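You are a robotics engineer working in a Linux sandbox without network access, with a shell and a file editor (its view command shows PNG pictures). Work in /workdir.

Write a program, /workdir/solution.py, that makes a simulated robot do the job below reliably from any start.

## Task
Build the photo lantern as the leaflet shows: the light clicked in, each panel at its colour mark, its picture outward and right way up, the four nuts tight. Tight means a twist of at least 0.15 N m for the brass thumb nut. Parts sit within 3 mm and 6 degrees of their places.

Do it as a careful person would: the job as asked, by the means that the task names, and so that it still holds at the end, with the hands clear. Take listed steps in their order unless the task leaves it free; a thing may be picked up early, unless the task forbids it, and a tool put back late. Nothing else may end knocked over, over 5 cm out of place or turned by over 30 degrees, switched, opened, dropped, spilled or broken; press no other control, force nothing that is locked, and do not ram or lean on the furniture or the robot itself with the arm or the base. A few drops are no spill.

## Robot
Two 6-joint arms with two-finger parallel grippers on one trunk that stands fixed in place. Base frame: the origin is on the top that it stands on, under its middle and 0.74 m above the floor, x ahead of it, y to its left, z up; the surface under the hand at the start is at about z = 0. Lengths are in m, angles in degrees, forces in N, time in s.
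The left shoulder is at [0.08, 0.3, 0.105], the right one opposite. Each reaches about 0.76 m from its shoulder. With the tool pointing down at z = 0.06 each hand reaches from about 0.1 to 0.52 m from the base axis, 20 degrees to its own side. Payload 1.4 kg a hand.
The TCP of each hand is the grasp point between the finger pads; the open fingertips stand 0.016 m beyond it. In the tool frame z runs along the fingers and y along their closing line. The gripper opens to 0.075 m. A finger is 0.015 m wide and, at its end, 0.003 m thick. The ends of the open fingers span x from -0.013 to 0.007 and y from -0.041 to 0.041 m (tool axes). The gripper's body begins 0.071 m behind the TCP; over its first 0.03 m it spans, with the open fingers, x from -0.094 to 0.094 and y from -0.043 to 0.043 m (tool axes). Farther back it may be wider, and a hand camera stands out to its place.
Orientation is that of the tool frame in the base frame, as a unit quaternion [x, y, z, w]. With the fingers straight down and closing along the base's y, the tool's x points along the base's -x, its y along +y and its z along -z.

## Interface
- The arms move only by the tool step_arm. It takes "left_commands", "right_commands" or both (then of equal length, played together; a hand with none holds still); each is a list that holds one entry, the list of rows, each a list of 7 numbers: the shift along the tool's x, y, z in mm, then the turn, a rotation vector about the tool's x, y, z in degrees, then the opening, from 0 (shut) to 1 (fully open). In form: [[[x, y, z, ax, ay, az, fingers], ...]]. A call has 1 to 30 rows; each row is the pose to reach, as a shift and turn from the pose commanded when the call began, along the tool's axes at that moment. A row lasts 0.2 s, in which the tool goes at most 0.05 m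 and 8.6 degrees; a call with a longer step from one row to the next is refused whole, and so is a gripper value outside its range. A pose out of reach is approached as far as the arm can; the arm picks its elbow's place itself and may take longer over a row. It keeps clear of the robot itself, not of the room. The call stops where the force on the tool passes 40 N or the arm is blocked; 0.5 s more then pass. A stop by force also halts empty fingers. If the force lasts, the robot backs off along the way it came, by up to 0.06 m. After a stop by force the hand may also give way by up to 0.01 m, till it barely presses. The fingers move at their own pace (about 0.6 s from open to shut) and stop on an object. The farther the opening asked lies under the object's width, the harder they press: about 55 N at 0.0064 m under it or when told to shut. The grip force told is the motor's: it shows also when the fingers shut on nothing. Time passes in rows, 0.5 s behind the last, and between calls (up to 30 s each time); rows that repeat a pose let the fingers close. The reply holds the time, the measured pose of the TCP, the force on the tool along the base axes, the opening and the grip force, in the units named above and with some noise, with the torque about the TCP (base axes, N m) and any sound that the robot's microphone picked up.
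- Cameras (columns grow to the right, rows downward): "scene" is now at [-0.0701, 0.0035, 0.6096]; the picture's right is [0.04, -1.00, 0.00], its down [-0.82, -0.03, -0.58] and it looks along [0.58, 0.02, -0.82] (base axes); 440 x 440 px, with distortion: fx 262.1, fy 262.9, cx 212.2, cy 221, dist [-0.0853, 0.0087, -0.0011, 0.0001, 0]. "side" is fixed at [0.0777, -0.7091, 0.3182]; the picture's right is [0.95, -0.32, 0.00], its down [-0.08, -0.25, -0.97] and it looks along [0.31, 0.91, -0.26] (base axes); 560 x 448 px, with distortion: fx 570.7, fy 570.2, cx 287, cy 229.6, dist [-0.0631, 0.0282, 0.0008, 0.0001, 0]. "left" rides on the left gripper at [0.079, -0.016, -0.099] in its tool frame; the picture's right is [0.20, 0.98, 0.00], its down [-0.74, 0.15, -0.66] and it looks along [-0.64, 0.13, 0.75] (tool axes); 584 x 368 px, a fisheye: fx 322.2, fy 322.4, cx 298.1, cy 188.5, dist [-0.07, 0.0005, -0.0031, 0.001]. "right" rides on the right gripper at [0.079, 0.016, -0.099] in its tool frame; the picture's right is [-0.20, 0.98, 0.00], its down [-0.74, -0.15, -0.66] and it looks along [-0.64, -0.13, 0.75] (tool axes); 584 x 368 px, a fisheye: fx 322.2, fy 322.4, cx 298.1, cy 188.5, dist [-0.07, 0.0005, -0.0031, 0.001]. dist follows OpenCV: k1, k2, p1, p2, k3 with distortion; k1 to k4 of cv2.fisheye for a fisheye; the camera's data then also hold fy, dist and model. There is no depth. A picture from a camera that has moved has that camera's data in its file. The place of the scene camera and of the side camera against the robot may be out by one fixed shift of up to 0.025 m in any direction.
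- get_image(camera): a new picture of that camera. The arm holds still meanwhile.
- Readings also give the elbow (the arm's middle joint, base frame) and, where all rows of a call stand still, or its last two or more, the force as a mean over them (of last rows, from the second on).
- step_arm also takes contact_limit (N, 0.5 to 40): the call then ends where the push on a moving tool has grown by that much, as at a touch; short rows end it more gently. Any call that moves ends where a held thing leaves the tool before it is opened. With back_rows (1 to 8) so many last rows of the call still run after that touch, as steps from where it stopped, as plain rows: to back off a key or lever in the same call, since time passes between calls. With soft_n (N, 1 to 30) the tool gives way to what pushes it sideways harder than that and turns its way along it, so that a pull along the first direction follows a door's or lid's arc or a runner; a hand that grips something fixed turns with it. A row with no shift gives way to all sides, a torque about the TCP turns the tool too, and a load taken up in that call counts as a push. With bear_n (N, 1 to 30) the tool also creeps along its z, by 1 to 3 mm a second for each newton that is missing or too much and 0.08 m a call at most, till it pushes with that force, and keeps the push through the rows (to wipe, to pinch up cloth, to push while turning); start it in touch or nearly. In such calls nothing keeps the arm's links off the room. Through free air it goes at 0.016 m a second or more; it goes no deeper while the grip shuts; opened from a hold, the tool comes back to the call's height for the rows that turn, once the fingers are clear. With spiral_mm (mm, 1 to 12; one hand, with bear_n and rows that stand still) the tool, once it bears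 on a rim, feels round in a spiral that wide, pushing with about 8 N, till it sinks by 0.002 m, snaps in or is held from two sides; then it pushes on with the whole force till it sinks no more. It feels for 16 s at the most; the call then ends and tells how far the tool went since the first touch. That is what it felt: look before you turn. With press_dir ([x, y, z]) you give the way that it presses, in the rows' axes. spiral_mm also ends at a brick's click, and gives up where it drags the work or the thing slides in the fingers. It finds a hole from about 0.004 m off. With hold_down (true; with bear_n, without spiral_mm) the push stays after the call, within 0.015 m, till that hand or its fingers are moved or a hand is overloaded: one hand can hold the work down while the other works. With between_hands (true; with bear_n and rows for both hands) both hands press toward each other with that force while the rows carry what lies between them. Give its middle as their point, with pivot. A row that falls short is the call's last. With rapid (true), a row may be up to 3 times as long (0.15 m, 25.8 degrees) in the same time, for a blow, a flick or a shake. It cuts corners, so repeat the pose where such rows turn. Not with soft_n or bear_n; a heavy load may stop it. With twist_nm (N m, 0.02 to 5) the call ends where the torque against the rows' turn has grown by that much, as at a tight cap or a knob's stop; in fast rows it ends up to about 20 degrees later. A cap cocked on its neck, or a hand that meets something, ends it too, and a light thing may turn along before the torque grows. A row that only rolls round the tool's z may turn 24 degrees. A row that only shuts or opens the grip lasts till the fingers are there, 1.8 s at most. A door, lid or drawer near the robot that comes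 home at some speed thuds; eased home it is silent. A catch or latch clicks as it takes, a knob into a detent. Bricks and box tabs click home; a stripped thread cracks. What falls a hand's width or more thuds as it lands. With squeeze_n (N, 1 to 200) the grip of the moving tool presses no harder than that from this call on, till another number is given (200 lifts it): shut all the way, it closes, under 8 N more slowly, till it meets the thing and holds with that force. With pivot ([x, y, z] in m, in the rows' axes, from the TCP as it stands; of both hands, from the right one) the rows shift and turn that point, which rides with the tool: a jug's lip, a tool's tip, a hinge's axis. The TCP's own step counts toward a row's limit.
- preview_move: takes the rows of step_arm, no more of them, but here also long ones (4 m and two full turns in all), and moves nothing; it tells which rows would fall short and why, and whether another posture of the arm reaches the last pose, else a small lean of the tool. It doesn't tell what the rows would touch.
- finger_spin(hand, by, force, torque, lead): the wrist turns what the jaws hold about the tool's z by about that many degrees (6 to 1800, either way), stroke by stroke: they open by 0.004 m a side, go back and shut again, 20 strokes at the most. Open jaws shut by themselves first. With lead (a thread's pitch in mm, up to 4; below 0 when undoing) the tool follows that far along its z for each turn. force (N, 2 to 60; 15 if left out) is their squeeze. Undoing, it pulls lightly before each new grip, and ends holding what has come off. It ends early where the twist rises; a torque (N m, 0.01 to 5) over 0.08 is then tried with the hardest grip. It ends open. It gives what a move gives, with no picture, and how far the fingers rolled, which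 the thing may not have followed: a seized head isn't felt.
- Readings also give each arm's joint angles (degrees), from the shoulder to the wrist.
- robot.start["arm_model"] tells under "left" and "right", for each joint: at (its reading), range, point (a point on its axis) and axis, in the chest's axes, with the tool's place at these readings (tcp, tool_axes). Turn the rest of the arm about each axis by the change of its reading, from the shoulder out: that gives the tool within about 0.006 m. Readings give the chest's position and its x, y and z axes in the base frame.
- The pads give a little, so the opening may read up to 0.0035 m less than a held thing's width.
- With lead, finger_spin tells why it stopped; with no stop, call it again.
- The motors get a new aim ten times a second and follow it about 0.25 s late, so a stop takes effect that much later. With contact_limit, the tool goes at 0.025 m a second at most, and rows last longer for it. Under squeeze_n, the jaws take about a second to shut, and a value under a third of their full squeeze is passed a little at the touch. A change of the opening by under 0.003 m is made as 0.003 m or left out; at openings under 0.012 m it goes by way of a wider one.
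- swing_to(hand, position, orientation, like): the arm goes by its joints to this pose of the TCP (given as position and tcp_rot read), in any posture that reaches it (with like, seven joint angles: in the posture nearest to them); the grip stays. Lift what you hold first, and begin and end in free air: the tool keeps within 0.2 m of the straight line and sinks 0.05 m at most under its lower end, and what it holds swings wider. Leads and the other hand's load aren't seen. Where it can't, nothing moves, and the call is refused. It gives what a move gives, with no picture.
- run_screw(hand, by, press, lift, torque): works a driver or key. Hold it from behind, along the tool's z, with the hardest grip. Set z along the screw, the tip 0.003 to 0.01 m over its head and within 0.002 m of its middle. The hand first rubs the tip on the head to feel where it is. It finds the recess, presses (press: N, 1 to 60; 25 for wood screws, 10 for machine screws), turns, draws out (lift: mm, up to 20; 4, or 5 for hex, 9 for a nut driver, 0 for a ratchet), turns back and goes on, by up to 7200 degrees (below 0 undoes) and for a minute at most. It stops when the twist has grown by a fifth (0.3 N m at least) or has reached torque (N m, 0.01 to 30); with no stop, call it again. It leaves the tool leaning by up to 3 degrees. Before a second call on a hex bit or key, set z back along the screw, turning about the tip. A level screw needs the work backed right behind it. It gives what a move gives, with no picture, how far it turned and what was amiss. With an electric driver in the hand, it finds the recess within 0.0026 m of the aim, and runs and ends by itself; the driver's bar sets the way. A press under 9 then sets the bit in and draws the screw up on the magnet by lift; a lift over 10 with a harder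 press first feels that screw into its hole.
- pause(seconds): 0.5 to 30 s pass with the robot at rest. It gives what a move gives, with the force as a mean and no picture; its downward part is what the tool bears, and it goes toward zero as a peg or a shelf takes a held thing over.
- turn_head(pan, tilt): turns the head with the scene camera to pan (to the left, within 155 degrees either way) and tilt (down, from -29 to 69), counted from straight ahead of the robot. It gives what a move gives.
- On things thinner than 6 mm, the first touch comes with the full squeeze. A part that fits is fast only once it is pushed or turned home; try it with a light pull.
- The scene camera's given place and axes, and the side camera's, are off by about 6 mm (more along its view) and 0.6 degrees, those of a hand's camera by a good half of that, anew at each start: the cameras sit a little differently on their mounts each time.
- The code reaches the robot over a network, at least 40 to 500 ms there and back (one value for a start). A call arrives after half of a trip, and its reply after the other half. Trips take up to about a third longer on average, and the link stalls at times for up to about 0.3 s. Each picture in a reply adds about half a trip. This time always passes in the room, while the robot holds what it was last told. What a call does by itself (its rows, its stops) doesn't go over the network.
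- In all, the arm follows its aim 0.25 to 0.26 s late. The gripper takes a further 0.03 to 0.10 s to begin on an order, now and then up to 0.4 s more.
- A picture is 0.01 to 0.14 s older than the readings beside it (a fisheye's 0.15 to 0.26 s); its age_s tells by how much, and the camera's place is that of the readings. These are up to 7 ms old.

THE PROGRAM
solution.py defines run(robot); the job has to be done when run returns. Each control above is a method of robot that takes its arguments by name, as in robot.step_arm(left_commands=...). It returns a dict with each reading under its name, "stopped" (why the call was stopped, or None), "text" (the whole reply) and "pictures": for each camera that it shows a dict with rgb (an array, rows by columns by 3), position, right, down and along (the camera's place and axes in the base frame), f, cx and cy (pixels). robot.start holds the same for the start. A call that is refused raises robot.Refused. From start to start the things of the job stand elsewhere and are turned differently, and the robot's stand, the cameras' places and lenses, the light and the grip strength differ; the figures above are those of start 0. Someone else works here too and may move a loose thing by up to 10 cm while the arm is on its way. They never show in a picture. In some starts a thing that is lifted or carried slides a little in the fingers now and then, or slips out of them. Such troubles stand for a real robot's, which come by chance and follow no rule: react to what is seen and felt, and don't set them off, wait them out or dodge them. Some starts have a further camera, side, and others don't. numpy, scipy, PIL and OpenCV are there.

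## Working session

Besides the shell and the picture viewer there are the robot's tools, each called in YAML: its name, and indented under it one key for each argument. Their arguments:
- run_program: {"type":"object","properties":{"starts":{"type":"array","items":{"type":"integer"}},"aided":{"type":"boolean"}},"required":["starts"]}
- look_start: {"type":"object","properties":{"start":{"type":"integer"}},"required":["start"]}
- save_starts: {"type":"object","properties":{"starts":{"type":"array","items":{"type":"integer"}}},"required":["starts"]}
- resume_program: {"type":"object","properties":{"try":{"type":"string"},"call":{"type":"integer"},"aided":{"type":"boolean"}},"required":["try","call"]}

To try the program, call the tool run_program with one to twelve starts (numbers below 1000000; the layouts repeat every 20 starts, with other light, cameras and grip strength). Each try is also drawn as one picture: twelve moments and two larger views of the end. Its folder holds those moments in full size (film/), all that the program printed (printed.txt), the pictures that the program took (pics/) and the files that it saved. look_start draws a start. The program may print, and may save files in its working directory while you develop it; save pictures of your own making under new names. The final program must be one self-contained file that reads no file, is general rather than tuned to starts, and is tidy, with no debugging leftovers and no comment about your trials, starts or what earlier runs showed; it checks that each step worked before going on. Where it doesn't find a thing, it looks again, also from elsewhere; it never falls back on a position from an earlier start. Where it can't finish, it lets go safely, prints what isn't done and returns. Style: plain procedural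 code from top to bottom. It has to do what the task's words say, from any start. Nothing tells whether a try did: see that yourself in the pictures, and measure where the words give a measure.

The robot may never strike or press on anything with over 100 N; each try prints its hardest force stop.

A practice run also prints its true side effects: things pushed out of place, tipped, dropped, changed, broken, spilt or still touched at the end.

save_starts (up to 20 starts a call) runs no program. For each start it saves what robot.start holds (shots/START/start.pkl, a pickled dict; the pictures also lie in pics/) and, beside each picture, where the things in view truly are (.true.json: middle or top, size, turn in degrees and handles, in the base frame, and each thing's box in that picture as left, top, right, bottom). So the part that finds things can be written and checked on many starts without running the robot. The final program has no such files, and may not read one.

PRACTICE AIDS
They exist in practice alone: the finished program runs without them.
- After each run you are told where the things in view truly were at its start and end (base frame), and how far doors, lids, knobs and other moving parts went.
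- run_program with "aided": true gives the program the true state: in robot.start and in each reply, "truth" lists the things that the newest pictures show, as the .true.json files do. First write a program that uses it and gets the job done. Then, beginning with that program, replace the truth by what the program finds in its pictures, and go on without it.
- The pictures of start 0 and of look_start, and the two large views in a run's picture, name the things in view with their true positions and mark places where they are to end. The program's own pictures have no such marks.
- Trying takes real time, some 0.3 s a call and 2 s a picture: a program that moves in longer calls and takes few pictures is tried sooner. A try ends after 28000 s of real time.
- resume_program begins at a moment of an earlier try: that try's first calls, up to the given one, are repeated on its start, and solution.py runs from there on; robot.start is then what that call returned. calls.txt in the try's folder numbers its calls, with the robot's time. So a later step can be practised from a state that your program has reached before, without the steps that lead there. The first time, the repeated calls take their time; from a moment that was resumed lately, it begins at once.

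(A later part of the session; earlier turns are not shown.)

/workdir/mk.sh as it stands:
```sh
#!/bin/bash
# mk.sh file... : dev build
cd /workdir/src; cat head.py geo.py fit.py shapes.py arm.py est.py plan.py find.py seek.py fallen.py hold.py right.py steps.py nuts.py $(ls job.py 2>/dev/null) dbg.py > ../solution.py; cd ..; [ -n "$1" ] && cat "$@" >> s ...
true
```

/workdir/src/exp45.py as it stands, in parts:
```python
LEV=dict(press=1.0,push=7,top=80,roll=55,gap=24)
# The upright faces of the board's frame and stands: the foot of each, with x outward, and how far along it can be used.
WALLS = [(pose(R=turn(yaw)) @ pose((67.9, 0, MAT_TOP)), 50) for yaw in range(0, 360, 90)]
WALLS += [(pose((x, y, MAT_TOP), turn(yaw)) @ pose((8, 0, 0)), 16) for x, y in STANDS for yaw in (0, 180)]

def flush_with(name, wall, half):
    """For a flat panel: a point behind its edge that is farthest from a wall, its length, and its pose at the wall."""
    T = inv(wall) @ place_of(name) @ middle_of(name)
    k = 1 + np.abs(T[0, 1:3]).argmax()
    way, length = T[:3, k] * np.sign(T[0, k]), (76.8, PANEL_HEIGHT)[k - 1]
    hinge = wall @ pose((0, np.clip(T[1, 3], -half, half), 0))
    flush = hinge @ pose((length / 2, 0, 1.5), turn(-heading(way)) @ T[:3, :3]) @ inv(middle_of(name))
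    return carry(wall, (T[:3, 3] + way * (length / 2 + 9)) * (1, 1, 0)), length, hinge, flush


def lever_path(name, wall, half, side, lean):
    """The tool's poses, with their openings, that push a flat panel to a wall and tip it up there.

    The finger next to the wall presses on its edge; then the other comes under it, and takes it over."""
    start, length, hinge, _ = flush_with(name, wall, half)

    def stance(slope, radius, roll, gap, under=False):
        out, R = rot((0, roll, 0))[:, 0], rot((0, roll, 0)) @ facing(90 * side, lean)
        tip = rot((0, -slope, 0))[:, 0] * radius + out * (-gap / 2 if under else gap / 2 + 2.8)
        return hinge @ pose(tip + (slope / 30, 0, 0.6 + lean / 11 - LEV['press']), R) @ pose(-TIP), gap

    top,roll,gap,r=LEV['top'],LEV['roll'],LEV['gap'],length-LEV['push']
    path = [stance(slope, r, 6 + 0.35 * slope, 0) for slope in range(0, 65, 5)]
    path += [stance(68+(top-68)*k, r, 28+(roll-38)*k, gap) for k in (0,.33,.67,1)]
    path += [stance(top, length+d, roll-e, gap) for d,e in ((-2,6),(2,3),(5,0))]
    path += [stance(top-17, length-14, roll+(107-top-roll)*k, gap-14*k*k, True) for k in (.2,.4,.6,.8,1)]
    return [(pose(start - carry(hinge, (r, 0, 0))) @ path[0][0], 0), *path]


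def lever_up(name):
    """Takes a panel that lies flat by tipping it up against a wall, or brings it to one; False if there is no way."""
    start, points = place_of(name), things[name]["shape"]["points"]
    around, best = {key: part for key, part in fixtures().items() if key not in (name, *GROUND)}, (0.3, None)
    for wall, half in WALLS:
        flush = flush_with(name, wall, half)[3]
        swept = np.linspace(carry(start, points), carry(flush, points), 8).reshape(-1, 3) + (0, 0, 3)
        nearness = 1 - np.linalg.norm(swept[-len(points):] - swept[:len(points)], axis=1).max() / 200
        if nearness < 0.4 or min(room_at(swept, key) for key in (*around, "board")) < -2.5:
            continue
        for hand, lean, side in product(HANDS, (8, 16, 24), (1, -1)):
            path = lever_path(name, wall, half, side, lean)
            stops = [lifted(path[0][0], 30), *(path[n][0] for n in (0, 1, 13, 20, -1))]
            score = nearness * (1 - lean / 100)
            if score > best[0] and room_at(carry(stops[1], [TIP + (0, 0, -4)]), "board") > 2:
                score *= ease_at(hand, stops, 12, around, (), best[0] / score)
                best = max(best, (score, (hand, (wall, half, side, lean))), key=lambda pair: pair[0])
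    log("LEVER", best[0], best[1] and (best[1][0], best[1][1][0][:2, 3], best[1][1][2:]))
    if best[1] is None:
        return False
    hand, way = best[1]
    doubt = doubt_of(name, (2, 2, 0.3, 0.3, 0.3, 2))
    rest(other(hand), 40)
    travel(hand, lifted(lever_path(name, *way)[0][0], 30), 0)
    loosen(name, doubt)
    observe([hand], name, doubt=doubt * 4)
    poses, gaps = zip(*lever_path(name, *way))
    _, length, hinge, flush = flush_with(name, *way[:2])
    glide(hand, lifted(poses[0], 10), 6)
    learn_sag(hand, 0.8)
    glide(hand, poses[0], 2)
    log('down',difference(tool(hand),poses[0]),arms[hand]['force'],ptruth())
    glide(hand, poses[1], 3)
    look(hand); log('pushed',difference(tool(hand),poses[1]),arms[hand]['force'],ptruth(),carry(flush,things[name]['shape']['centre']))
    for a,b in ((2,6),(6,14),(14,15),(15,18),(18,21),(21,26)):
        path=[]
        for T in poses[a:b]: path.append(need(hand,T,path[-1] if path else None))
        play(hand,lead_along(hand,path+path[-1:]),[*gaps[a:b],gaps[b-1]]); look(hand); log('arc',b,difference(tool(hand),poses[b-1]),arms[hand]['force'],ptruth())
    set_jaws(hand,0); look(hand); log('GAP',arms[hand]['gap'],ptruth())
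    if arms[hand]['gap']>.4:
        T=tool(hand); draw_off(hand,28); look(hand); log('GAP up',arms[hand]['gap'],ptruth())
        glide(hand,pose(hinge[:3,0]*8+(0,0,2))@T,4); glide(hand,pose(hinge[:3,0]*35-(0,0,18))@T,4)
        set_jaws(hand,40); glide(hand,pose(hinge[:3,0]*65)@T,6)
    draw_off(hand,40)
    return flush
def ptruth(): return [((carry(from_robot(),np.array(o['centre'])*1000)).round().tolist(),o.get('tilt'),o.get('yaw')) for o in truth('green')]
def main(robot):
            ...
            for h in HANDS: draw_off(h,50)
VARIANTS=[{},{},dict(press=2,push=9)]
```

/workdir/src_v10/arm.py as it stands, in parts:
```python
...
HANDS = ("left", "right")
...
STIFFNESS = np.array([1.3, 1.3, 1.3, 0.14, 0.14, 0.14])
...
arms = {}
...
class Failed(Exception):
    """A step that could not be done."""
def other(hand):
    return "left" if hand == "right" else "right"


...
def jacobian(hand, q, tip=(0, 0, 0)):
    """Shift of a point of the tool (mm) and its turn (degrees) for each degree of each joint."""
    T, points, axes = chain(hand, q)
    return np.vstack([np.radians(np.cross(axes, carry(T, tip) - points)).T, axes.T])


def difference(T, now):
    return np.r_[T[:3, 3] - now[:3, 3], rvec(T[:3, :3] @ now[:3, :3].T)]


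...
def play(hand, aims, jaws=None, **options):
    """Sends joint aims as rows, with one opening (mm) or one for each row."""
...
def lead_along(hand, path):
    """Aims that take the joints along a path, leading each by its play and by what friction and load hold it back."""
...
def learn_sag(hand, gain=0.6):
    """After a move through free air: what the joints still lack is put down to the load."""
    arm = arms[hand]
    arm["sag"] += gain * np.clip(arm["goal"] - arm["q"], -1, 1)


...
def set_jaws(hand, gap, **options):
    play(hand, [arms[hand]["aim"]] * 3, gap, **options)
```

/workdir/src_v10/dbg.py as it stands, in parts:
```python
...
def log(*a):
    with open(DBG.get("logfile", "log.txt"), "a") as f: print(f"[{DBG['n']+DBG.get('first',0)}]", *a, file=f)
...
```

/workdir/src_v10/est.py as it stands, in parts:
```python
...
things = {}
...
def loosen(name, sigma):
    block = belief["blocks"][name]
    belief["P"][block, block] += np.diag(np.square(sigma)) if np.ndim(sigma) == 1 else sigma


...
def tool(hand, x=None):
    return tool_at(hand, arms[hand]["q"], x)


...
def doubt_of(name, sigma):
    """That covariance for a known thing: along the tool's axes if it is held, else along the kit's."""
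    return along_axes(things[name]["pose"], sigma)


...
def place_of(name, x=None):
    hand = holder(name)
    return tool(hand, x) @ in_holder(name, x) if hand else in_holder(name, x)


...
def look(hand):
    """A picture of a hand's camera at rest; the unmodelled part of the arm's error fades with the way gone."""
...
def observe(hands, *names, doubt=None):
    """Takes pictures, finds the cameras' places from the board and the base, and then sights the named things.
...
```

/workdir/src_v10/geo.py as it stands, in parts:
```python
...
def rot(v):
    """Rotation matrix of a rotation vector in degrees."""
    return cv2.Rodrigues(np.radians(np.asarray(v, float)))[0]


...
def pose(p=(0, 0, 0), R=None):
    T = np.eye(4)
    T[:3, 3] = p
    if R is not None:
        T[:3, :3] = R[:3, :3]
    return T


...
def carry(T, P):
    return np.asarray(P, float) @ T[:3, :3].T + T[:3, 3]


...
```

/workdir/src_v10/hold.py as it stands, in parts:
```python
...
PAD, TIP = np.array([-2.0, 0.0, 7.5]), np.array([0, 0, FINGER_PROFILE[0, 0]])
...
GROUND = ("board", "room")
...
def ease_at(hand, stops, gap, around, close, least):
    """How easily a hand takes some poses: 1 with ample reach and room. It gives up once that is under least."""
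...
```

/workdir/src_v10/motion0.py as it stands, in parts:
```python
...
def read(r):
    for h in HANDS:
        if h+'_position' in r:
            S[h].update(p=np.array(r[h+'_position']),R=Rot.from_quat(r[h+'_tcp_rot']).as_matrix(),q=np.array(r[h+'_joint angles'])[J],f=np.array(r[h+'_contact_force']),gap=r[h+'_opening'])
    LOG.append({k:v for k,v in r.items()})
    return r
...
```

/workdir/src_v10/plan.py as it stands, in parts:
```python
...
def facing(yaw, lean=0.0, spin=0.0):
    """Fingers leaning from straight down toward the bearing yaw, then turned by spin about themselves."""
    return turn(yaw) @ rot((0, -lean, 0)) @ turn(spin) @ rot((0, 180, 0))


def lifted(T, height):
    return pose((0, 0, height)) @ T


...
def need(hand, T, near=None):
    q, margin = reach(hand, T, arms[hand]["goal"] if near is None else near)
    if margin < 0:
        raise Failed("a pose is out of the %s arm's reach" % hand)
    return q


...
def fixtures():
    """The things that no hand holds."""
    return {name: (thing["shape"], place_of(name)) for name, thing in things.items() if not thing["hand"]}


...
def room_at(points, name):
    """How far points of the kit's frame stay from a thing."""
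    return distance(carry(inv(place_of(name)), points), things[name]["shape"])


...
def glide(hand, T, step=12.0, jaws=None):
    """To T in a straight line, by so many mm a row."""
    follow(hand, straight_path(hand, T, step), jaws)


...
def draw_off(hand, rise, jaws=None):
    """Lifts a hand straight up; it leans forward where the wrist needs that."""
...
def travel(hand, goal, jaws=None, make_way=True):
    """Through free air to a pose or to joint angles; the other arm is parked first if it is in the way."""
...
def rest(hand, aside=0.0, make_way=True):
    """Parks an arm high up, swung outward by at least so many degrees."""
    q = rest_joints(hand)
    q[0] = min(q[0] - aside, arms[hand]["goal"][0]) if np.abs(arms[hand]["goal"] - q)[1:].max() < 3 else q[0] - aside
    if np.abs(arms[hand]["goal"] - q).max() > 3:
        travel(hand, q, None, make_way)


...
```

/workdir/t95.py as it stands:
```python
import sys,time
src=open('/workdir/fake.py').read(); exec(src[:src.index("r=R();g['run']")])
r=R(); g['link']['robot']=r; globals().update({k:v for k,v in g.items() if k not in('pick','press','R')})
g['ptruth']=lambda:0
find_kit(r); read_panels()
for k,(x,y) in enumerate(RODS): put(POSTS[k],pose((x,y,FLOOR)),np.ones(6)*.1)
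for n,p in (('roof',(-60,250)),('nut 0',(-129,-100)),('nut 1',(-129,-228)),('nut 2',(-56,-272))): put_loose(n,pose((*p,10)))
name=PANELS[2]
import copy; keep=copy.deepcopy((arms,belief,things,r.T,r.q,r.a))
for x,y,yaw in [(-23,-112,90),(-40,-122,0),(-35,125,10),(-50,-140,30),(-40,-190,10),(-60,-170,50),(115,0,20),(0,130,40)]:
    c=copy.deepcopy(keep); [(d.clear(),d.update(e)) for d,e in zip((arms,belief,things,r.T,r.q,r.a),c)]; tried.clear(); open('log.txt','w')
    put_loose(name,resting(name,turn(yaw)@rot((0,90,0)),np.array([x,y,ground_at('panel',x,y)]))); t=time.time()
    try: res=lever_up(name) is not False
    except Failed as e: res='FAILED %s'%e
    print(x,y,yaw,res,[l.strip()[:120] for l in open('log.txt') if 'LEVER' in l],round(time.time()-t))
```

```bash
cd /workdir && python3 - <<'E'
s=open('src/exp45.py').read()
a=s.index('def lever_path'); b=s.index('def lever_up')
s=s[:a]+'''def lever_path(hinge, length, side, lean):
    """The tool's poses, openings and pushes that tip a flat panel up against a wall.

    The finger next to the wall presses on its edge; then the other comes under it, and takes it over."""
    def stance(slope, radius, roll, gap, force, under=False):
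        along, R = rot((0, -slope, 0))[:, 0], rot((0, roll, 0))
        tip = along * radius + R[:, 0] * (-gap / 2 if under else gap / 2 + 2.8) + (slope / 30, 0, 0.6 + lean / 11)
        return hinge @ pose(tip, R @ facing(90 * side, lean)) @ pose(-TIP), gap, hinge[:3, :3] @ along * -force

    top,roll,gap,F=LEV['top'],LEV['roll'],LEV['gap'],LEV['force']
    path = [stance(slope, length, 6 + 0.35 * slope, 0, F) for slope in (0, 2, 4, 7, *range(10, 65, 5))]
    path += [stance(68+(top-68)*k, length, 28+(roll-38)*k, gap, F*(1-k/2)) for k in (0,.33,.67,1)]
    path += [stance(top, length+d, roll-e, gap, f) for d,e,f in ((0,6,1),(2,3,0),(6,0,0))]
    path += [stance(top-17, length-14, roll+(107-top-roll)*k, gap-14*k*k, 0, True) for k in (.2,.4,.6,.8,1)]
    return path


def bear_along(hand, stances):
    """Takes the tool through poses, with their openings, while the fingertips push with the forces given."""
    poses, gaps, forces = zip(*stances, stances[-1])
    path = list(accumulate(poses, lambda q, T: need(hand, T, q), initial=arms[hand]["goal"]))[1:]
    torques = [np.degrees(force @ jacobian(hand, q, TIP)[:3]) / 1000 for q, force in zip(path, forces)]
    play(hand, np.clip(lead_along(hand, path) + torques / STIFFNESS, *(arms[hand]["limits"] + (0.3, -0.3)).T), gaps)


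'''+s[b:]
s=s.replace("LEV=dict(press=1.0,push=7,top=80,roll=55,gap=24)","from itertools import accumulate\nLEV=dict(up=0.0,force=5,top=80,roll=55,gap=24)")
a=s.index('def lever_up'); b=s.index('def ptruth')
s=s[:a]+'''def lever_up(name):
    """Takes a panel that lies flat by tipping it up against a wall, or brings it to one; False if there is no way."""
    start, points = place_of(name), things[name]["shape"]["points"]
    around, best = {key: part for key, part in fixtures().items() if key not in (name, *GROUND)}, (0.3, None)
    for wall, half in WALLS:
        behind, length, hinge, flush = flush_with(name, wall, half)
        swept = np.linspace(carry(start, points), carry(flush, points), 8) + (0, 0, 3)
        nearness = 1 - np.linalg.norm(swept[-1] - swept[0], axis=1).max() / 200
        if nearness < 0.4 or min(room_at(np.vstack(swept), key) for key in (*around, "board")) < -2.5:
            continue
        for hand, lean, side in product(HANDS, (8, 16, 24), (1, -1)):
            poses = [stance[0] for stance in lever_path(hinge, length, side, lean)]
            stops = [pose(behind + (0, 0, z)) @ poses[0] for z in (30, 0)] + [poses[n] for n in (0, 14, 21, -1)]
            score = nearness * (1 - lean / 100)
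            if score > best[0] and room_at(carry(stops[1], [TIP + (0, 0, -4)]), "board") > 2:
                score *= ease_at(hand, stops, 12, around, (), best[0] / score)
                best = max(best, (score, (hand, wall, half, side, lean, stops[0])), key=lambda pair: pair[0])
    log("LEVER", best[0], best[1] and (best[1][0], best[1][1][:2, 3], best[1][3:5]))
    if best[1] is None:
        return False
    hand, wall, half, side, lean, above = best[1]
    doubt = doubt_of(name, (2, 2, 0.3, 0.3, 0.3, 2))
    rest(other(hand), 40)
    travel(hand, above, 0)
    loosen(name, doubt)
    if not observe([hand], name, doubt=doubt * 4):
        raise Failed("the %s wasn't where it had been" % name)
    behind, length, hinge, flush = flush_with(name, wall, half)
    T, _, force = lever_path(hinge, length, side, lean)[0]
    glide(hand, pose(behind + (0, 0, 10)) @ T, 6)
    learn_sag(hand, 0.8)
    glide(hand, pose(behind - (0, 0, 1.5)) @ T, 2)
    ground = carry(tool(hand), TIP)[2] - carry(T, TIP)[2] + LEV['up']
    log('down',difference(tool(hand),pose(behind)@T),arms[hand]['force'],ptruth())
    steps = np.linspace(0, 1, 8 + int(np.linalg.norm(behind) / 4))
    bear_along(hand, [(pose(behind * (1 - k) + (0, 0, ground)) @ T, 0, force * k ** 2) for k in steps])
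    look(hand); log('pushed',difference(tool(hand),lifted(T,ground)),arms[hand]['force'],ptruth(),carry(flush,things[name]['shape']['centre']))
    off = (carry(tool(hand), TIP) - carry(T, TIP)) * (1, 1, 0)
    log('off',off)
    path=lever_path(pose(off + (0, 0, ground)) @ hinge, length, side, lean)
    for a,b in ((0,4),(4,8),(8,15),(15,16),(16,19),(19,22),(22,27)):
        bear_along(hand,path[a:b]); look(hand); log('arc',b,difference(tool(hand),path[b-1][0]),arms[hand]['force'],ptruth())
        if b==8 and ptruth() and ptruth()[0][1]>88: draw_off(hand,40); return flush
    set_jaws(hand,0); look(hand); log('GAP',arms[hand]['gap'],ptruth())
    if arms[hand]['gap']>.4:
        T=tool(hand); draw_off(hand,28); look(hand); log('GAP up',arms[hand]['gap'],ptruth())
        glide(hand,pose(hinge[:3,0]*8+(0,0,2))@T,4); glide(hand,pose(hinge[:3,0]*35-(0,0,18))@T,4)
        set_jaws(hand,40); glide(hand,pose(hinge[:3,0]*65)@T,6)
    draw_off(hand,40)
    return flush
'''+s[b:]
s=s.replace("return carry(wall, (T[:3, 3] + way * (length / 2 + 9)) * (1, 1, 0)), length, hinge, flush","behind = carry(wall, (T[:3, 3] + way * (length / 2 + 9)) * (1, 1, 0)) - carry(hinge, (length, 0, 0))\n    return behind, length, hinge, flush")
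s=s.replace("VARIANTS=[{},{},dict(press=2,push=9)]","VARIANTS=[{},dict(force=7),dict(force=5,up=.6),dict(force=4,up=0)]").replace("pose((8, 0, 0)), 16)","pose((10, 0, 0)), 20)")
open('src/exp45.py','w').write(s)
E
./mk.sh src/exp45.py; sed -i "s/g\['ptruth'\]=lambda:0/g['ptruth']=lambda:[]/" t95.py; for l in 8 7; do OMP_NUM_THREADS=1 python3 t95.py $l 1 > /tmp/s$l.txt 2>&1 & done; wait; tail -n 9 /tmp/s8.txt /tmp/s7.txt
```

```text
==> /tmp/s8.txt <==
-23 -112 90 True ["[0] LEVER 0.8274939542516274 ('left', array([  17.5, -152. ]), (1, 8))"] 1
-40 -122 0 True ["[0] LEVER 0.8421627531319357 ('left', array([  17.5, -152. ]), (1, 8))"] 1
-35 125 10 True ["[0] LEVER 0.3975740302198721 ('left', array([ 0. , 67.9]), (-1, 8))"] 0
-50 -140 30 True ["[0] LEVER 0.6829464956085936 ('left', array([  17.5, -152. ]), (1, 8))"] 1
-40 -190 10 True ["[0] LEVER 0.7693524463499766 ('left', array([  17.5, -152. ]), (1, 8))"] 0
-60 -170 50 True ["[0] LEVER 0.5629383609656614 ('left', array([  17.5, -152. ]), (1, 8))"] 1
115 0 20 False ['[0] LEVER 0.3 None'] 0
0 130 40 True ["[0] LEVER 0.606517588197147 ('left', array([ 0. , 67.9]), (-1, 8))"] 0

==> /tmp/s7.txt <==
-23 -112 90 True ["[0] LEVER 0.8274939542516274 ('left', array([  17.5, -152. ]), (1, 8))"] 1
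-40 -122 0 True ["[0] LEVER 0.8421627531319357 ('left', array([  17.5, -152. ]), (1, 8))"] 1
-35 125 10 True ["[0] LEVER 0.39757926141028505 ('left', array([ 0. , 67.9]), (-1, 8))"] 0
-50 -140 30 True ["[0] LEVER 0.6829464956085936 ('left', array([  17.5, -152. ]), (1, 8))"] 1
-40 -190 10 True ["[0] LEVER 0.7693524463499766 ('right', array([  17.5, -152. ]), (-1, 8))"] 0
-60 -170 50 True ["[0] LEVER 0.5629383609656614 ('left', array([  17.5, -152. ]), (1, 8))"] 1
115 0 20 False ['[0] LEVER 0.3 None'] 0
0 130 40 True ["[0] LEVER 0.6065223021683219 ('left', array([ 0. , 67.9]), (-1, 8))"] 0
```

run_program:
  starts: [8,7]
  aided: true

```text
start 8: the program ran to its end; ended at 444 s after 296 calls; force stops 0; side effects: none; picture: runs/035_start8/film.png
truly, at the start (base frame, m): lantern post middle [0.457, 0.23, 0.056], turned -90.0 degrees; red lantern panel middle [0.425, -0.18, 0.054], turned -90.0 degrees; lantern post middle [0.395, 0.23, 0.056], turned -90.0 degrees; yellow lantern panel middle [0.359, -0.072, 0.054], turned -90.0 degrees; lantern post middle [0.457, 0.3, 0.056], turned -90.0 degrees; green lantern panel middle [0.359, -0.18, 0.054], turned -90.0 degrees; lantern post middle [0.395, 0.3, 0.056], turned -90.0 degrees; blue lantern panel middle [0.425, -0.072, 0.054], turned -90.0 degrees; lantern roof middle [0.245, 0.322, 0.028], turned -153.0 degrees; lantern puck light middle [0.467, 0.037, 0.023], turned 25.0 degrees; brass thumb nut middle [0.204, -0.02, 0.011], turned -98.0 degrees; brass thumb nut middle [0.174, -0.085, 0.009], turned 48.0 degrees; brass thumb nut middle [0.204, -0.148, 0.011], turned -98.0 degrees; brass thumb nut middle [0.277, -0.192, 0.019], turned 149.0 degrees; lantern base middle [0.333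, 0.08, 0.068], turned -90.0 degrees; lantern kit board middle [0.355, 0.08, 0.013], turned -90.0 degrees
truly, at the end (base frame, m): lantern post middle [0.457, 0.23, 0.056], turned -90.0 degrees; red lantern panel middle [0.427, -0.18, 0.054], turned -90.0 degrees; lantern post middle [0.395, 0.23, 0.056], turned -90.0 degrees; yellow lantern panel middle [0.361, -0.072, 0.054], turned -90.0 degrees; lantern post middle [0.457, 0.3, 0.056], turned -90.0 degrees; green lantern panel middle [0.294, -0.039, 0.012], turned -91.0 degrees; lantern post middle [0.395, 0.3, 0.056], turned -90.0 degrees; blue lantern panel middle [0.427, -0.072, 0.054], turned -90.0 degrees; lantern roof middle [0.245, 0.322, 0.028], turned -153.0 degrees; lantern puck light middle [0.467, 0.037, 0.023], turned 25.0 degrees; brass thumb nut middle [0.204, -0.02, 0.011], turned -98.0 degrees; brass thumb nut middle [0.174, -0.085, 0.009], turned 48.0 degrees; brass thumb nut middle [0.204, -0.148, 0.011], turned -98.0 degrees; brass thumb nut middle [0.277, -0.192, 0.019], turned 149.0 degrees; lantern base middle [0.333, 0.08, 0.068], turned -90.0 degrees; lantern kit board middle [0.355, 0.08, 0.013], turned -90.0 degrees

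start 7: the program ran to its end; ended at 470 s after 299 calls; force stops 0; side effects: none; picture: runs/035_start7/film.png
truly, at the start (base frame, m): lantern post middle [0.457, 0.18, 0.056], turned -90.0 degrees; red lantern panel middle [0.425, -0.23, 0.054], turned -90.0 degrees; lantern post middle [0.395, 0.18, 0.056], turned -90.0 degrees; yellow lantern panel middle [0.359, -0.122, 0.054], turned -90.0 degrees; lantern post middle [0.457, 0.25, 0.056], turned -90.0 degrees; green lantern panel middle [0.359, -0.23, 0.054], turned -90.0 degrees; lantern post middle [0.395, 0.25, 0.056], turned -90.0 degrees; blue lantern panel middle [0.425, -0.122, 0.054], turned -90.0 degrees; lantern roof middle [0.288, 0.296, 0.028], turned -131.0 degrees; lantern puck light middle [0.452, -0.028, 0.023], turned 108.0 degrees; brass thumb nut middle [0.199, -0.07, 0.011], turned -83.0 degrees; brass thumb nut middle [0.241, -0.167, 0.019], turned 37.0 degrees; brass thumb nut middle [0.227, -0.212, 0.019], turned -168.0 degrees; brass thumb nut middle [0.284, -0.269, 0.019], turned -48.0 degrees; photo lantern leaflet middle [0.612, 0.103, 0.133], turned -88.0 degrees; lantern base middle [0.333, 0.03, 0.068], turned -90.0 degrees
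truly, at the end (base frame, m): lantern post middle [0.457, 0.18, 0.056], turned -90.0 degrees; red lantern panel middle [0.426, -0.23, 0.054], turned -90.0 degrees; lantern post middle [0.395, 0.18, 0.056], turned -90.0 degrees; yellow lantern panel middle [0.36, -0.122, 0.054], turned -90.0 degrees; lantern post middle [0.457, 0.25, 0.056], turned -90.0 degrees; green lantern panel middle [0.308, -0.095, 0.012], turned -90.0 degrees; lantern post middle [0.395, 0.25, 0.056], turned -90.0 degrees; blue lantern panel middle [0.426, -0.122, 0.054], turned -90.0 degrees; lantern roof middle [0.288, 0.296, 0.028], turned -131.0 degrees; lantern puck light middle [0.452, -0.028, 0.023], turned 108.0 degrees; brass thumb nut middle [0.199, -0.07, 0.011], turned -83.0 degrees; brass thumb nut middle [0.241, -0.167, 0.019], turned 37.0 degrees; brass thumb nut middle [0.227, -0.212, 0.019], turned -168.0 degrees; brass thumb nut middle [0.284, -0.269, 0.019], turned -48.0 degrees; lantern base middle [0.333, 0.03, 0.068], turned -90.0 degrees; lantern kit board middle [0.355, 0.03, 0.013], turned -90.0 degrees
```

```bash
cd /workdir; for s in 8 7; do echo == $s; grep -E "FOUND|down|GAP|LEVER|pushed|arc| off|FAILED|not found|Trace|Error" runs/035_start$s/log.txt | cut -c1-150; done
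```

```text
== 8
[87] FOUND [([-44.0, -121.0, 12.0], 90, -90.0)] [ -47.45 -120.04   11.32   -0.36   89.96   -1.14]
[87] LEVER 0.8062390323726856 ('left', array([  17.5, -152. ]), (1, 8))
[95] down [-0.5  -0.21  1.2  -0.2   0.12  0.24] [ 0.7 -1.8  4. ] [([-43.0, -121.0, 12.0], 90, -90.0)]
[98] pushed [ 5.74  3.84  0.29  0.65 -1.57  0.51] [-5.8  1.6  0.5] [([-20.0, -123.0, 12.0], 90, -90.0)] [ -26.35 -132.     11.5 ]
[98] off [6.15 4.02 0.  ]
[101] arc 4 [-0.36  1.08 -5.32  0.67 -0.17  0.19] [-4.9  0.9 -0.3] [([-20.0, -123.0, 14.0], 87, -91.0)]
[104] arc 8 [-2.5   1.63 -5.21  0.66  0.37  0.11] [-4.  -0.8  0.1] [([-17.0, -123.0, 27.0], 68, -91.0)]
[107] arc 15 [-5.41  1.63 -3.7   0.59  1.65 -0.25] [-4.  -1.7  5.7] [([-1.0, -123.0, 47.0], 33, -92.0)]
[110] arc 16 [-1.2   0.91 -1.12  0.29  0.41  0.24] [-2.2 -0.2  5.1] [([8.0, -123.0, 51.0], 20, -92.0)]
[113] arc 19 [ -5.69   3.9  -10.72   1.43   2.1   -0.27] [1.  0.1 0. ] [([15.0, -123.0, 53.0], 11, -92.0)]
[116] arc 22 [-1.6  -0.69 -1.66  0.33  0.07 -0.21] [ 0.1 -0.7  0.3] [([7.0, -123.0, 51.0], 20, -92.0)]
[119] arc 27 [-0.44 -0.12 -1.94 -0.01  0.41  0.1 ] [0.1 0.4 0. ] [([5.0, -123.0, 51.0], 23, -92.0)]
[122] GAP 2.1 [([5.0, -123.0, 51.0], 25, -90.0)]
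[125] GAP up 2.1 [([4.0, -122.0, 74.0], 25, -90.0)]
[151] FOUND [([-32.0, -122.0, 12.0], 90, -90.0)] [ -32.91 -122.77   11.34  126.04    0.36 -128.21]
[151] LEVER 0.8664773469944272 ('left', array([  17.5, -152. ]), (1, 8))
[159] down [-0.41 -0.31  1.11 -0.09  0.01  0.08] [-0.3 -0.1  3. ] [([-32.0, -122.0, 12.0], 90, -90.0)]
[162] pushed [ 6.92  0.91  1.63  0.19 -1.94  0.43] [-7.3  0.2  1.1] [([-20.0, -122.0, 12.0], 90, -90.0)] [ -26.35 -132.     11.5 ]
[162] off [7.43 0.97 0.  ]
[165] arc 4 [-0.23  0.49 -3.47  0.51 -0.24  0.09] [-6.2 -0.6  0.2] [([-20.0, -122.0, 14.0], 87, -90.0)]
[168] arc 8 [28.44  2.34 -0.83  0.74 -5.79  1.59] [-0.8  0.4 -0.4] [([-20.0, -122.0, 12.0], 90, -90.0)]
[190] FOUND [([-20.0, -122.0, 12.0], 90, -90.0)] [ -22.73 -122.86   11.39 -127.17    0.22  127.3 ]
[190] LEVER 0.8741388175466468 ('left', array([  17.5, -152. ]), (1, 8))
[198] down [-0.55 -0.35  1.24 -0.15  0.3  -0.07] [0.  1.6 2.1] [([-20.0, -122.0, 12.0], 90, -90.0)]
[201] pushed [ 6.07  4.14 -0.31  0.95 -0.73  0.31] [-5.5  0.5 -0.7] [([-20.0, -123.0, 12.0], 90, -90.0)] [ -26.35 -132.     11.5 ]
[201] off [6.27 4.39 0.  ]
[204] arc 4 [ 0.15  0.61 -1.95  0.44 -0.1  -0.28] [-4.6 -0.3  0.7] [([-19.0, -122.0, 16.0], 84, -90.0)]
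[207] arc 8 [-0.83  0.49 -2.01  0.54  0.12  0.09] [-4.7  0.2  1.5] [([-16.0, -122.0, 29.0], 66, -90.0)]
[210] arc 15 [-5.64  1.54 -4.82  0.69  2.   -0.42] [-3.1 -0.3  6. ] [([-1.0, -122.0, 47.0], 34, -91.0)]
[213] arc 16 [-1.03  0.71 -1.52  0.46  0.46  0.03] [-1.9 -0.4  4.4] [([8.0, -122.0, 51.0], 21, -91.0)]
[216] arc 19 [-4.39  3.55 -9.28  1.56  2.   -0.35] [-0.3  1.4 -0.1] [([15.0, -122.0, 53.0], 10, -91.0)]
[218] arc 22 [-1.53 -0.62 -0.92  0.32  0.09 -0.13] [ 0.  -0.1  0.6] [([7.0, -122.0, 51.0], 20, -91.0)]
[221] arc 27 [-0.28  0.33 -1.2   0.32  0.14  0.13] [-0.3 -0.3  0. ] [([5.0, -122.0, 51.0], 22, -91.0)]
[224] GAP 1.8 [([5.0, -123.0, 50.0], 25, -91.0)]
[226] GAP up 1.8 [([5.0, -121.0, 76.0], 25, -91.0)]
[253] FOUND [([-31.0, -121.0, 12.0], 90, -91.0)] [ -32.08 -120.48   11.35    1.06   90.91   -1.11]
[253] LEVER 0.8545404745381598 ('left', array([  17.5, -152. ]), (1, 8))
[261] down [-2.01 -0.22  1.4  -0.15  0.39 -0.13] [ 0.4 -1.2  3.2] [([-31.0, -121.0, 12.0], 90, -91.0)]
[264] pushed [ 6.03  5.74  0.37  1.13 -1.15  0.53] [-4.4  1.9  1.1] [([-20.0, -122.0, 12.0], 90, -90.0)] [ -26.35 -132.     11.5 ]
[264] off [6.34 6.05 0.  ]
[267] arc 4 [-0.26  2.02 -3.98  0.76  0.11  0.27] [-3.7  0.1 -0.1] [([-19.0, -121.0, 14.0], 86, -91.0)]
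[270] arc 8 [-1.53  2.34 -2.76  0.67  0.45  0.12] [-3.7  0.2  1.3] [([-16.0, -121.0, 28.0], 67, -92.0)]
[273] arc 15 [-3.2   2.51 -2.63  0.73  1.13  0.15] [-4.3  0.2  5.7] [([-0.0, -120.0, 48.0], 32, -93.0)]
[276] arc 16 [-0.77  1.85 -0.89  0.4   0.54  0.08] [-1.3 -0.8  4. ] [([8.0, -120.0, 51.0], 21, -93.0)]
[279] arc 19 [-3.35  3.23 -7.18  1.08  1.87 -0.19] [ 0.7 -0.2  0.3] [([16.0, -120.0, 53.0], 9, -94.0)]
[282] arc 22 [-0.55  0.89 -0.69  0.44  0.14  0.03] [ 0.  -0.6 -1.2] [([8.0, -120.0, 51.0], 20, -94.0)]
[285] arc 27 [ 0.23  2.35 -1.45  0.44  0.16  0.42] [ 0.5  0.4 -0.4] [([6.0, -120.0, 51.0], 23, -94.0)]
[288] GAP 2.1 [([5.0, -120.0, 51.0], 25, -91.0)]
[291] GAP up 2.1 [([5.0, -117.0, 75.0], 25, -90.0)]
== 7
[87] FOUND [([-43.0, -121.0, 12.0], 90, -90.0)] [ -43.62 -118.35   11.33  127.28   -1.81 -127.04]
[87] LEVER 0.8155058928394759 ('left', array([  17.5, -152. ]), (1, 8))
[94] down [-0.79 -0.64  0.22 -0.05 -0.08 -0.19] [-0.6  0.9  1.6] [([-43.0, -121.0, 12.0], 90, -90.0)]
[97] pushed [ 5.74  4.57  0.58  0.91 -0.81  0.46] [-5.5  1.8  1.5] [([-22.0, -124.0, 12.0], 90, -90.0)] [ -26.35 -132.     11.5 ]
[97] off [5.96 4.81 0.  ]
[99] arc 4 [ 0.25  0.24 -3.28  0.11  0.6   0.19] [-6.9  0.2  0.9] [([-22.0, -124.0, 15.0], 86, -90.0)]
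[101] arc 8 [-1.81  0.02 -4.64  0.26  1.17  0.1 ] [-4.7  0.2  0.9] [([-19.0, -124.0, 27.0], 69, -90.0)]
[104] arc 15 [ 2.47  0.36  2.07 -0.05  0.24 -0.08] [-1.1 -2.   5.2] [([2.0, -124.0, 49.0], 27, -90.0)]
[107] arc 16 [ 4.68  0.66  2.18  0.04 -0.35  0.07] [-0.7 -0.5  4.8] [([8.0, -124.0, 52.0], 17, -90.0)]
[109] arc 19 [-0.82  1.71 -7.61  0.89  1.89 -0.34] [ 0.1 -0.4  0.9] [([16.0, -124.0, 54.0], 7, -90.0)]
[111] arc 22 [ 1.6   0.23 -1.08  0.18  0.67  0.16] [ 0.   0.9 -0.1] [([6.0, -124.0, 52.0], 19, -90.0)]
[114] arc 27 [ 2.15  1.51 -1.09  0.01  0.16  0.15] [-0.4  0.5  0.9] [([4.0, -124.0, 51.0], 20, -90.0)]
[117] GAP 2.2 [([3.0, -124.0, 51.0], 25, -90.0)]
[120] GAP up 2.0 [([4.0, -122.0, 77.0], 24, -90.0)]
[147] FOUND [([-34.0, -122.0, 12.0], 90, -90.0)] [ -33.97 -122.15   11.41 -127.16    0.64  127.06]
[147] LEVER 0.8605790681403801 ('left', array([  17.5, -152. ]), (1, 8))
[154] down [-0.56 -0.16  0.84  0.03  0.1  -0.01] [-0.5 -1.4  2.6] [([-34.0, -122.0, 12.0], 90, -90.0)]
[157] pushed [ 6.13  3.57  0.98  0.73 -1.13  0.57] [-10.3   1.4  -0.5] [([-22.0, -124.0, 12.0], 90, -90.0)] [ -26.35 -132.     11.5 ]
[157] off [6.43 3.77 0.  ]
[159] arc 4 [-0.01  0.05 -4.72  0.03  0.45  0.02] [-8.3 -0.8  0. ] [([-21.0, -124.0, 14.0], 87, -90.0)]
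[161] arc 8 [-0.15 -0.97 -0.12 -0.12  0.06 -0.02] [-6.   1.4  2.9] [([-18.0, -124.0, 29.0], 65, -90.0)]
[165] arc 15 [ 0.08 -0.07 -0.01  0.11  0.43  0.07] [-5.8 -0.5  9.8] [([0.0, -124.0, 49.0], 29, -90.0)]
[168] arc 16 [ 3.23 -0.6   1.27 -0.14 -0.4   0.08] [-0.7  0.6  5.9] [([8.0, -124.0, 52.0], 17, -90.0)]
[170] arc 19 [ -3.01   4.41 -10.51   1.04   2.24  -0.41] [-0.1  0.4  0.5] [([14.0, -124.0, 53.0], 8, -90.0)]
[173] arc 22 [ 0.99  0.33  0.27  0.21  0.17 -0.06] [-0.5 -1.1  0.9] [([7.0, -125.0, 52.0], 18, -90.0)]
[176] arc 27 [1.92 2.62 0.45 0.07 0.2  0.22] [ 0.1  1.7 -0.4] [([5.0, -125.0, 51.0], 20, -90.0)]
[178] GAP 2.0 [([3.0, -125.0, 51.0], 25, -90.0)]
[181] GAP up 2.0 [([5.0, -123.0, 77.0], 24, -90.0)]
[209] FOUND [([-34.0, -123.0, 12.0], 90, -91.0)] [ -34.81 -122.62   11.35 -125.97    0.83  127.79]
[209] LEVER 0.8583145770730921 ('left', array([  17.5, -152. ]), (1, 8))
[217] down [-1.19 -0.48  0.8  -0.13 -0.1  -0.18] [-0.1  0.3  3. ] [([-34.0, -123.0, 12.0], 90, -91.0)]
[220] pushed [ 5.42  3.    0.7   0.47 -0.51  0.37] [-7.9  2.5 -1.4] [([-22.0, -125.0, 12.0], 90, -90.0)] [ -26.35 -132.     11.5 ]
[220] off [5.56 3.13 0.  ]
[223] arc 4 [ 0.16  0.05 -4.04  0.15  0.31  0.05] [-5.1 -0.3  0.8] [([-21.0, -125.0, 14.0], 86, -90.0)]
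[225] arc 8 [-1.1  -0.57 -3.44  0.3   0.96 -0.02] [-4.3 -0.6  1. ] [([-18.0, -125.0, 27.0], 68, -90.0)]
[228] arc 15 [ 2.59 -0.67  0.87 -0.09  0.22  0.01] [-2.8 -0.2  5.3] [([1.0, -125.0, 49.0], 29, -90.0)]
[231] arc 16 [-2.86 -1.01 -4.67  0.39  1.35 -0.63] [-1.5 -0.8  3. ] [([-8.0, -125.0, 43.0], 43, -90.0)]
[233] arc 19 [-6.18 -1.   10.06  0.22  0.47 -1.19] [-2.9 -0.4  6.1] [([2.0, -125.0, 50.0], 26, -90.0)]
[236] arc 22 [ 0.05  0.88  1.12  0.34  0.27 -0.26] [-0.9  1.9 -0.4] [([8.0, -125.0, 52.0], 18, -90.0)]
[238] arc 27 [ 2.23  1.91 -1.03  0.17  0.34  0.13] [-0.1  0.5 -0.3] [([5.0, -125.0, 51.0], 21, -90.0)]
[240] GAP 2.0 [([3.0, -125.0, 51.0], 25, -91.0)]
[243] GAP up 2.0 [([6.0, -123.0, 76.0], 24, -91.0)]
[270] FOUND [([-33.0, -124.0, 12.0], 90, -91.0)] [ -30.3  -121.01   11.29  126.28   -1.04 -127.62]
[270] LEVER 0.8655947235535981 ('left', array([  17.5, -152. ]), (1, 8))
[277] down [ 0.64 -0.44  0.97 -0.08 -0.01 -0.32] [ 0.3 -0.7  2.8] [([-33.0, -124.0, 12.0], 90, -91.0)]
[279] pushed [ 4.96  1.48  0.94  0.4  -0.8   0.41] [-4.6  1.4  0.7] [([-21.0, -125.0, 12.0], 90, -90.0)] [ -26.35 -132.     11.5 ]
[279] off [5.18 1.59 0.  ]
[281] arc 4 [-0.15  0.1  -3.1   0.37 -0.03  0.07] [-4.7 -0.4  0.5] [([-21.0, -125.0, 15.0], 86, -90.0)]
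[283] arc 8 [-1.11 -0.55 -2.52  0.    0.47  0.09] [-4.  -0.8  1.1] [([-18.0, -125.0, 28.0], 67, -90.0)]
[285] arc 15 [  7.05   2.04 -11.91   0.85   0.58   0.7 ] [-0.3  0.3 -1. ] [([-22.0, -125.0, 12.0], 90, -90.0)]
[287] arc 16 [  1.85   1.79 -13.99   1.11   1.27   0.17] [ 0.4 -0.2 -0.1] [([-22.0, -125.0, 12.0], 90, -90.0)]
[290] arc 19 [ -2.7    0.53 -11.27   0.63   1.92  -0.27] [ 0.  -1.3  0.3] [([-22.0, -125.0, 12.0], 90, -90.0)]
[293] arc 22 [-0.19 -2.39 -0.58  0.19  0.39 -0.06] [ 0.  -0.6 -0.4] [([-22.0, -125.0, 12.0], 90, -90.0)]
[296] arc 27 [ 1.48  0.13  0.3  -0.07  0.14  0.19] [-0.4  0.5  0. ] [([-22.0, -125.0, 12.0], 90, -90.0)]
[298] GAP 0.0 [([-22.0, -125.0, 12.0], 90, -90.0)]
```

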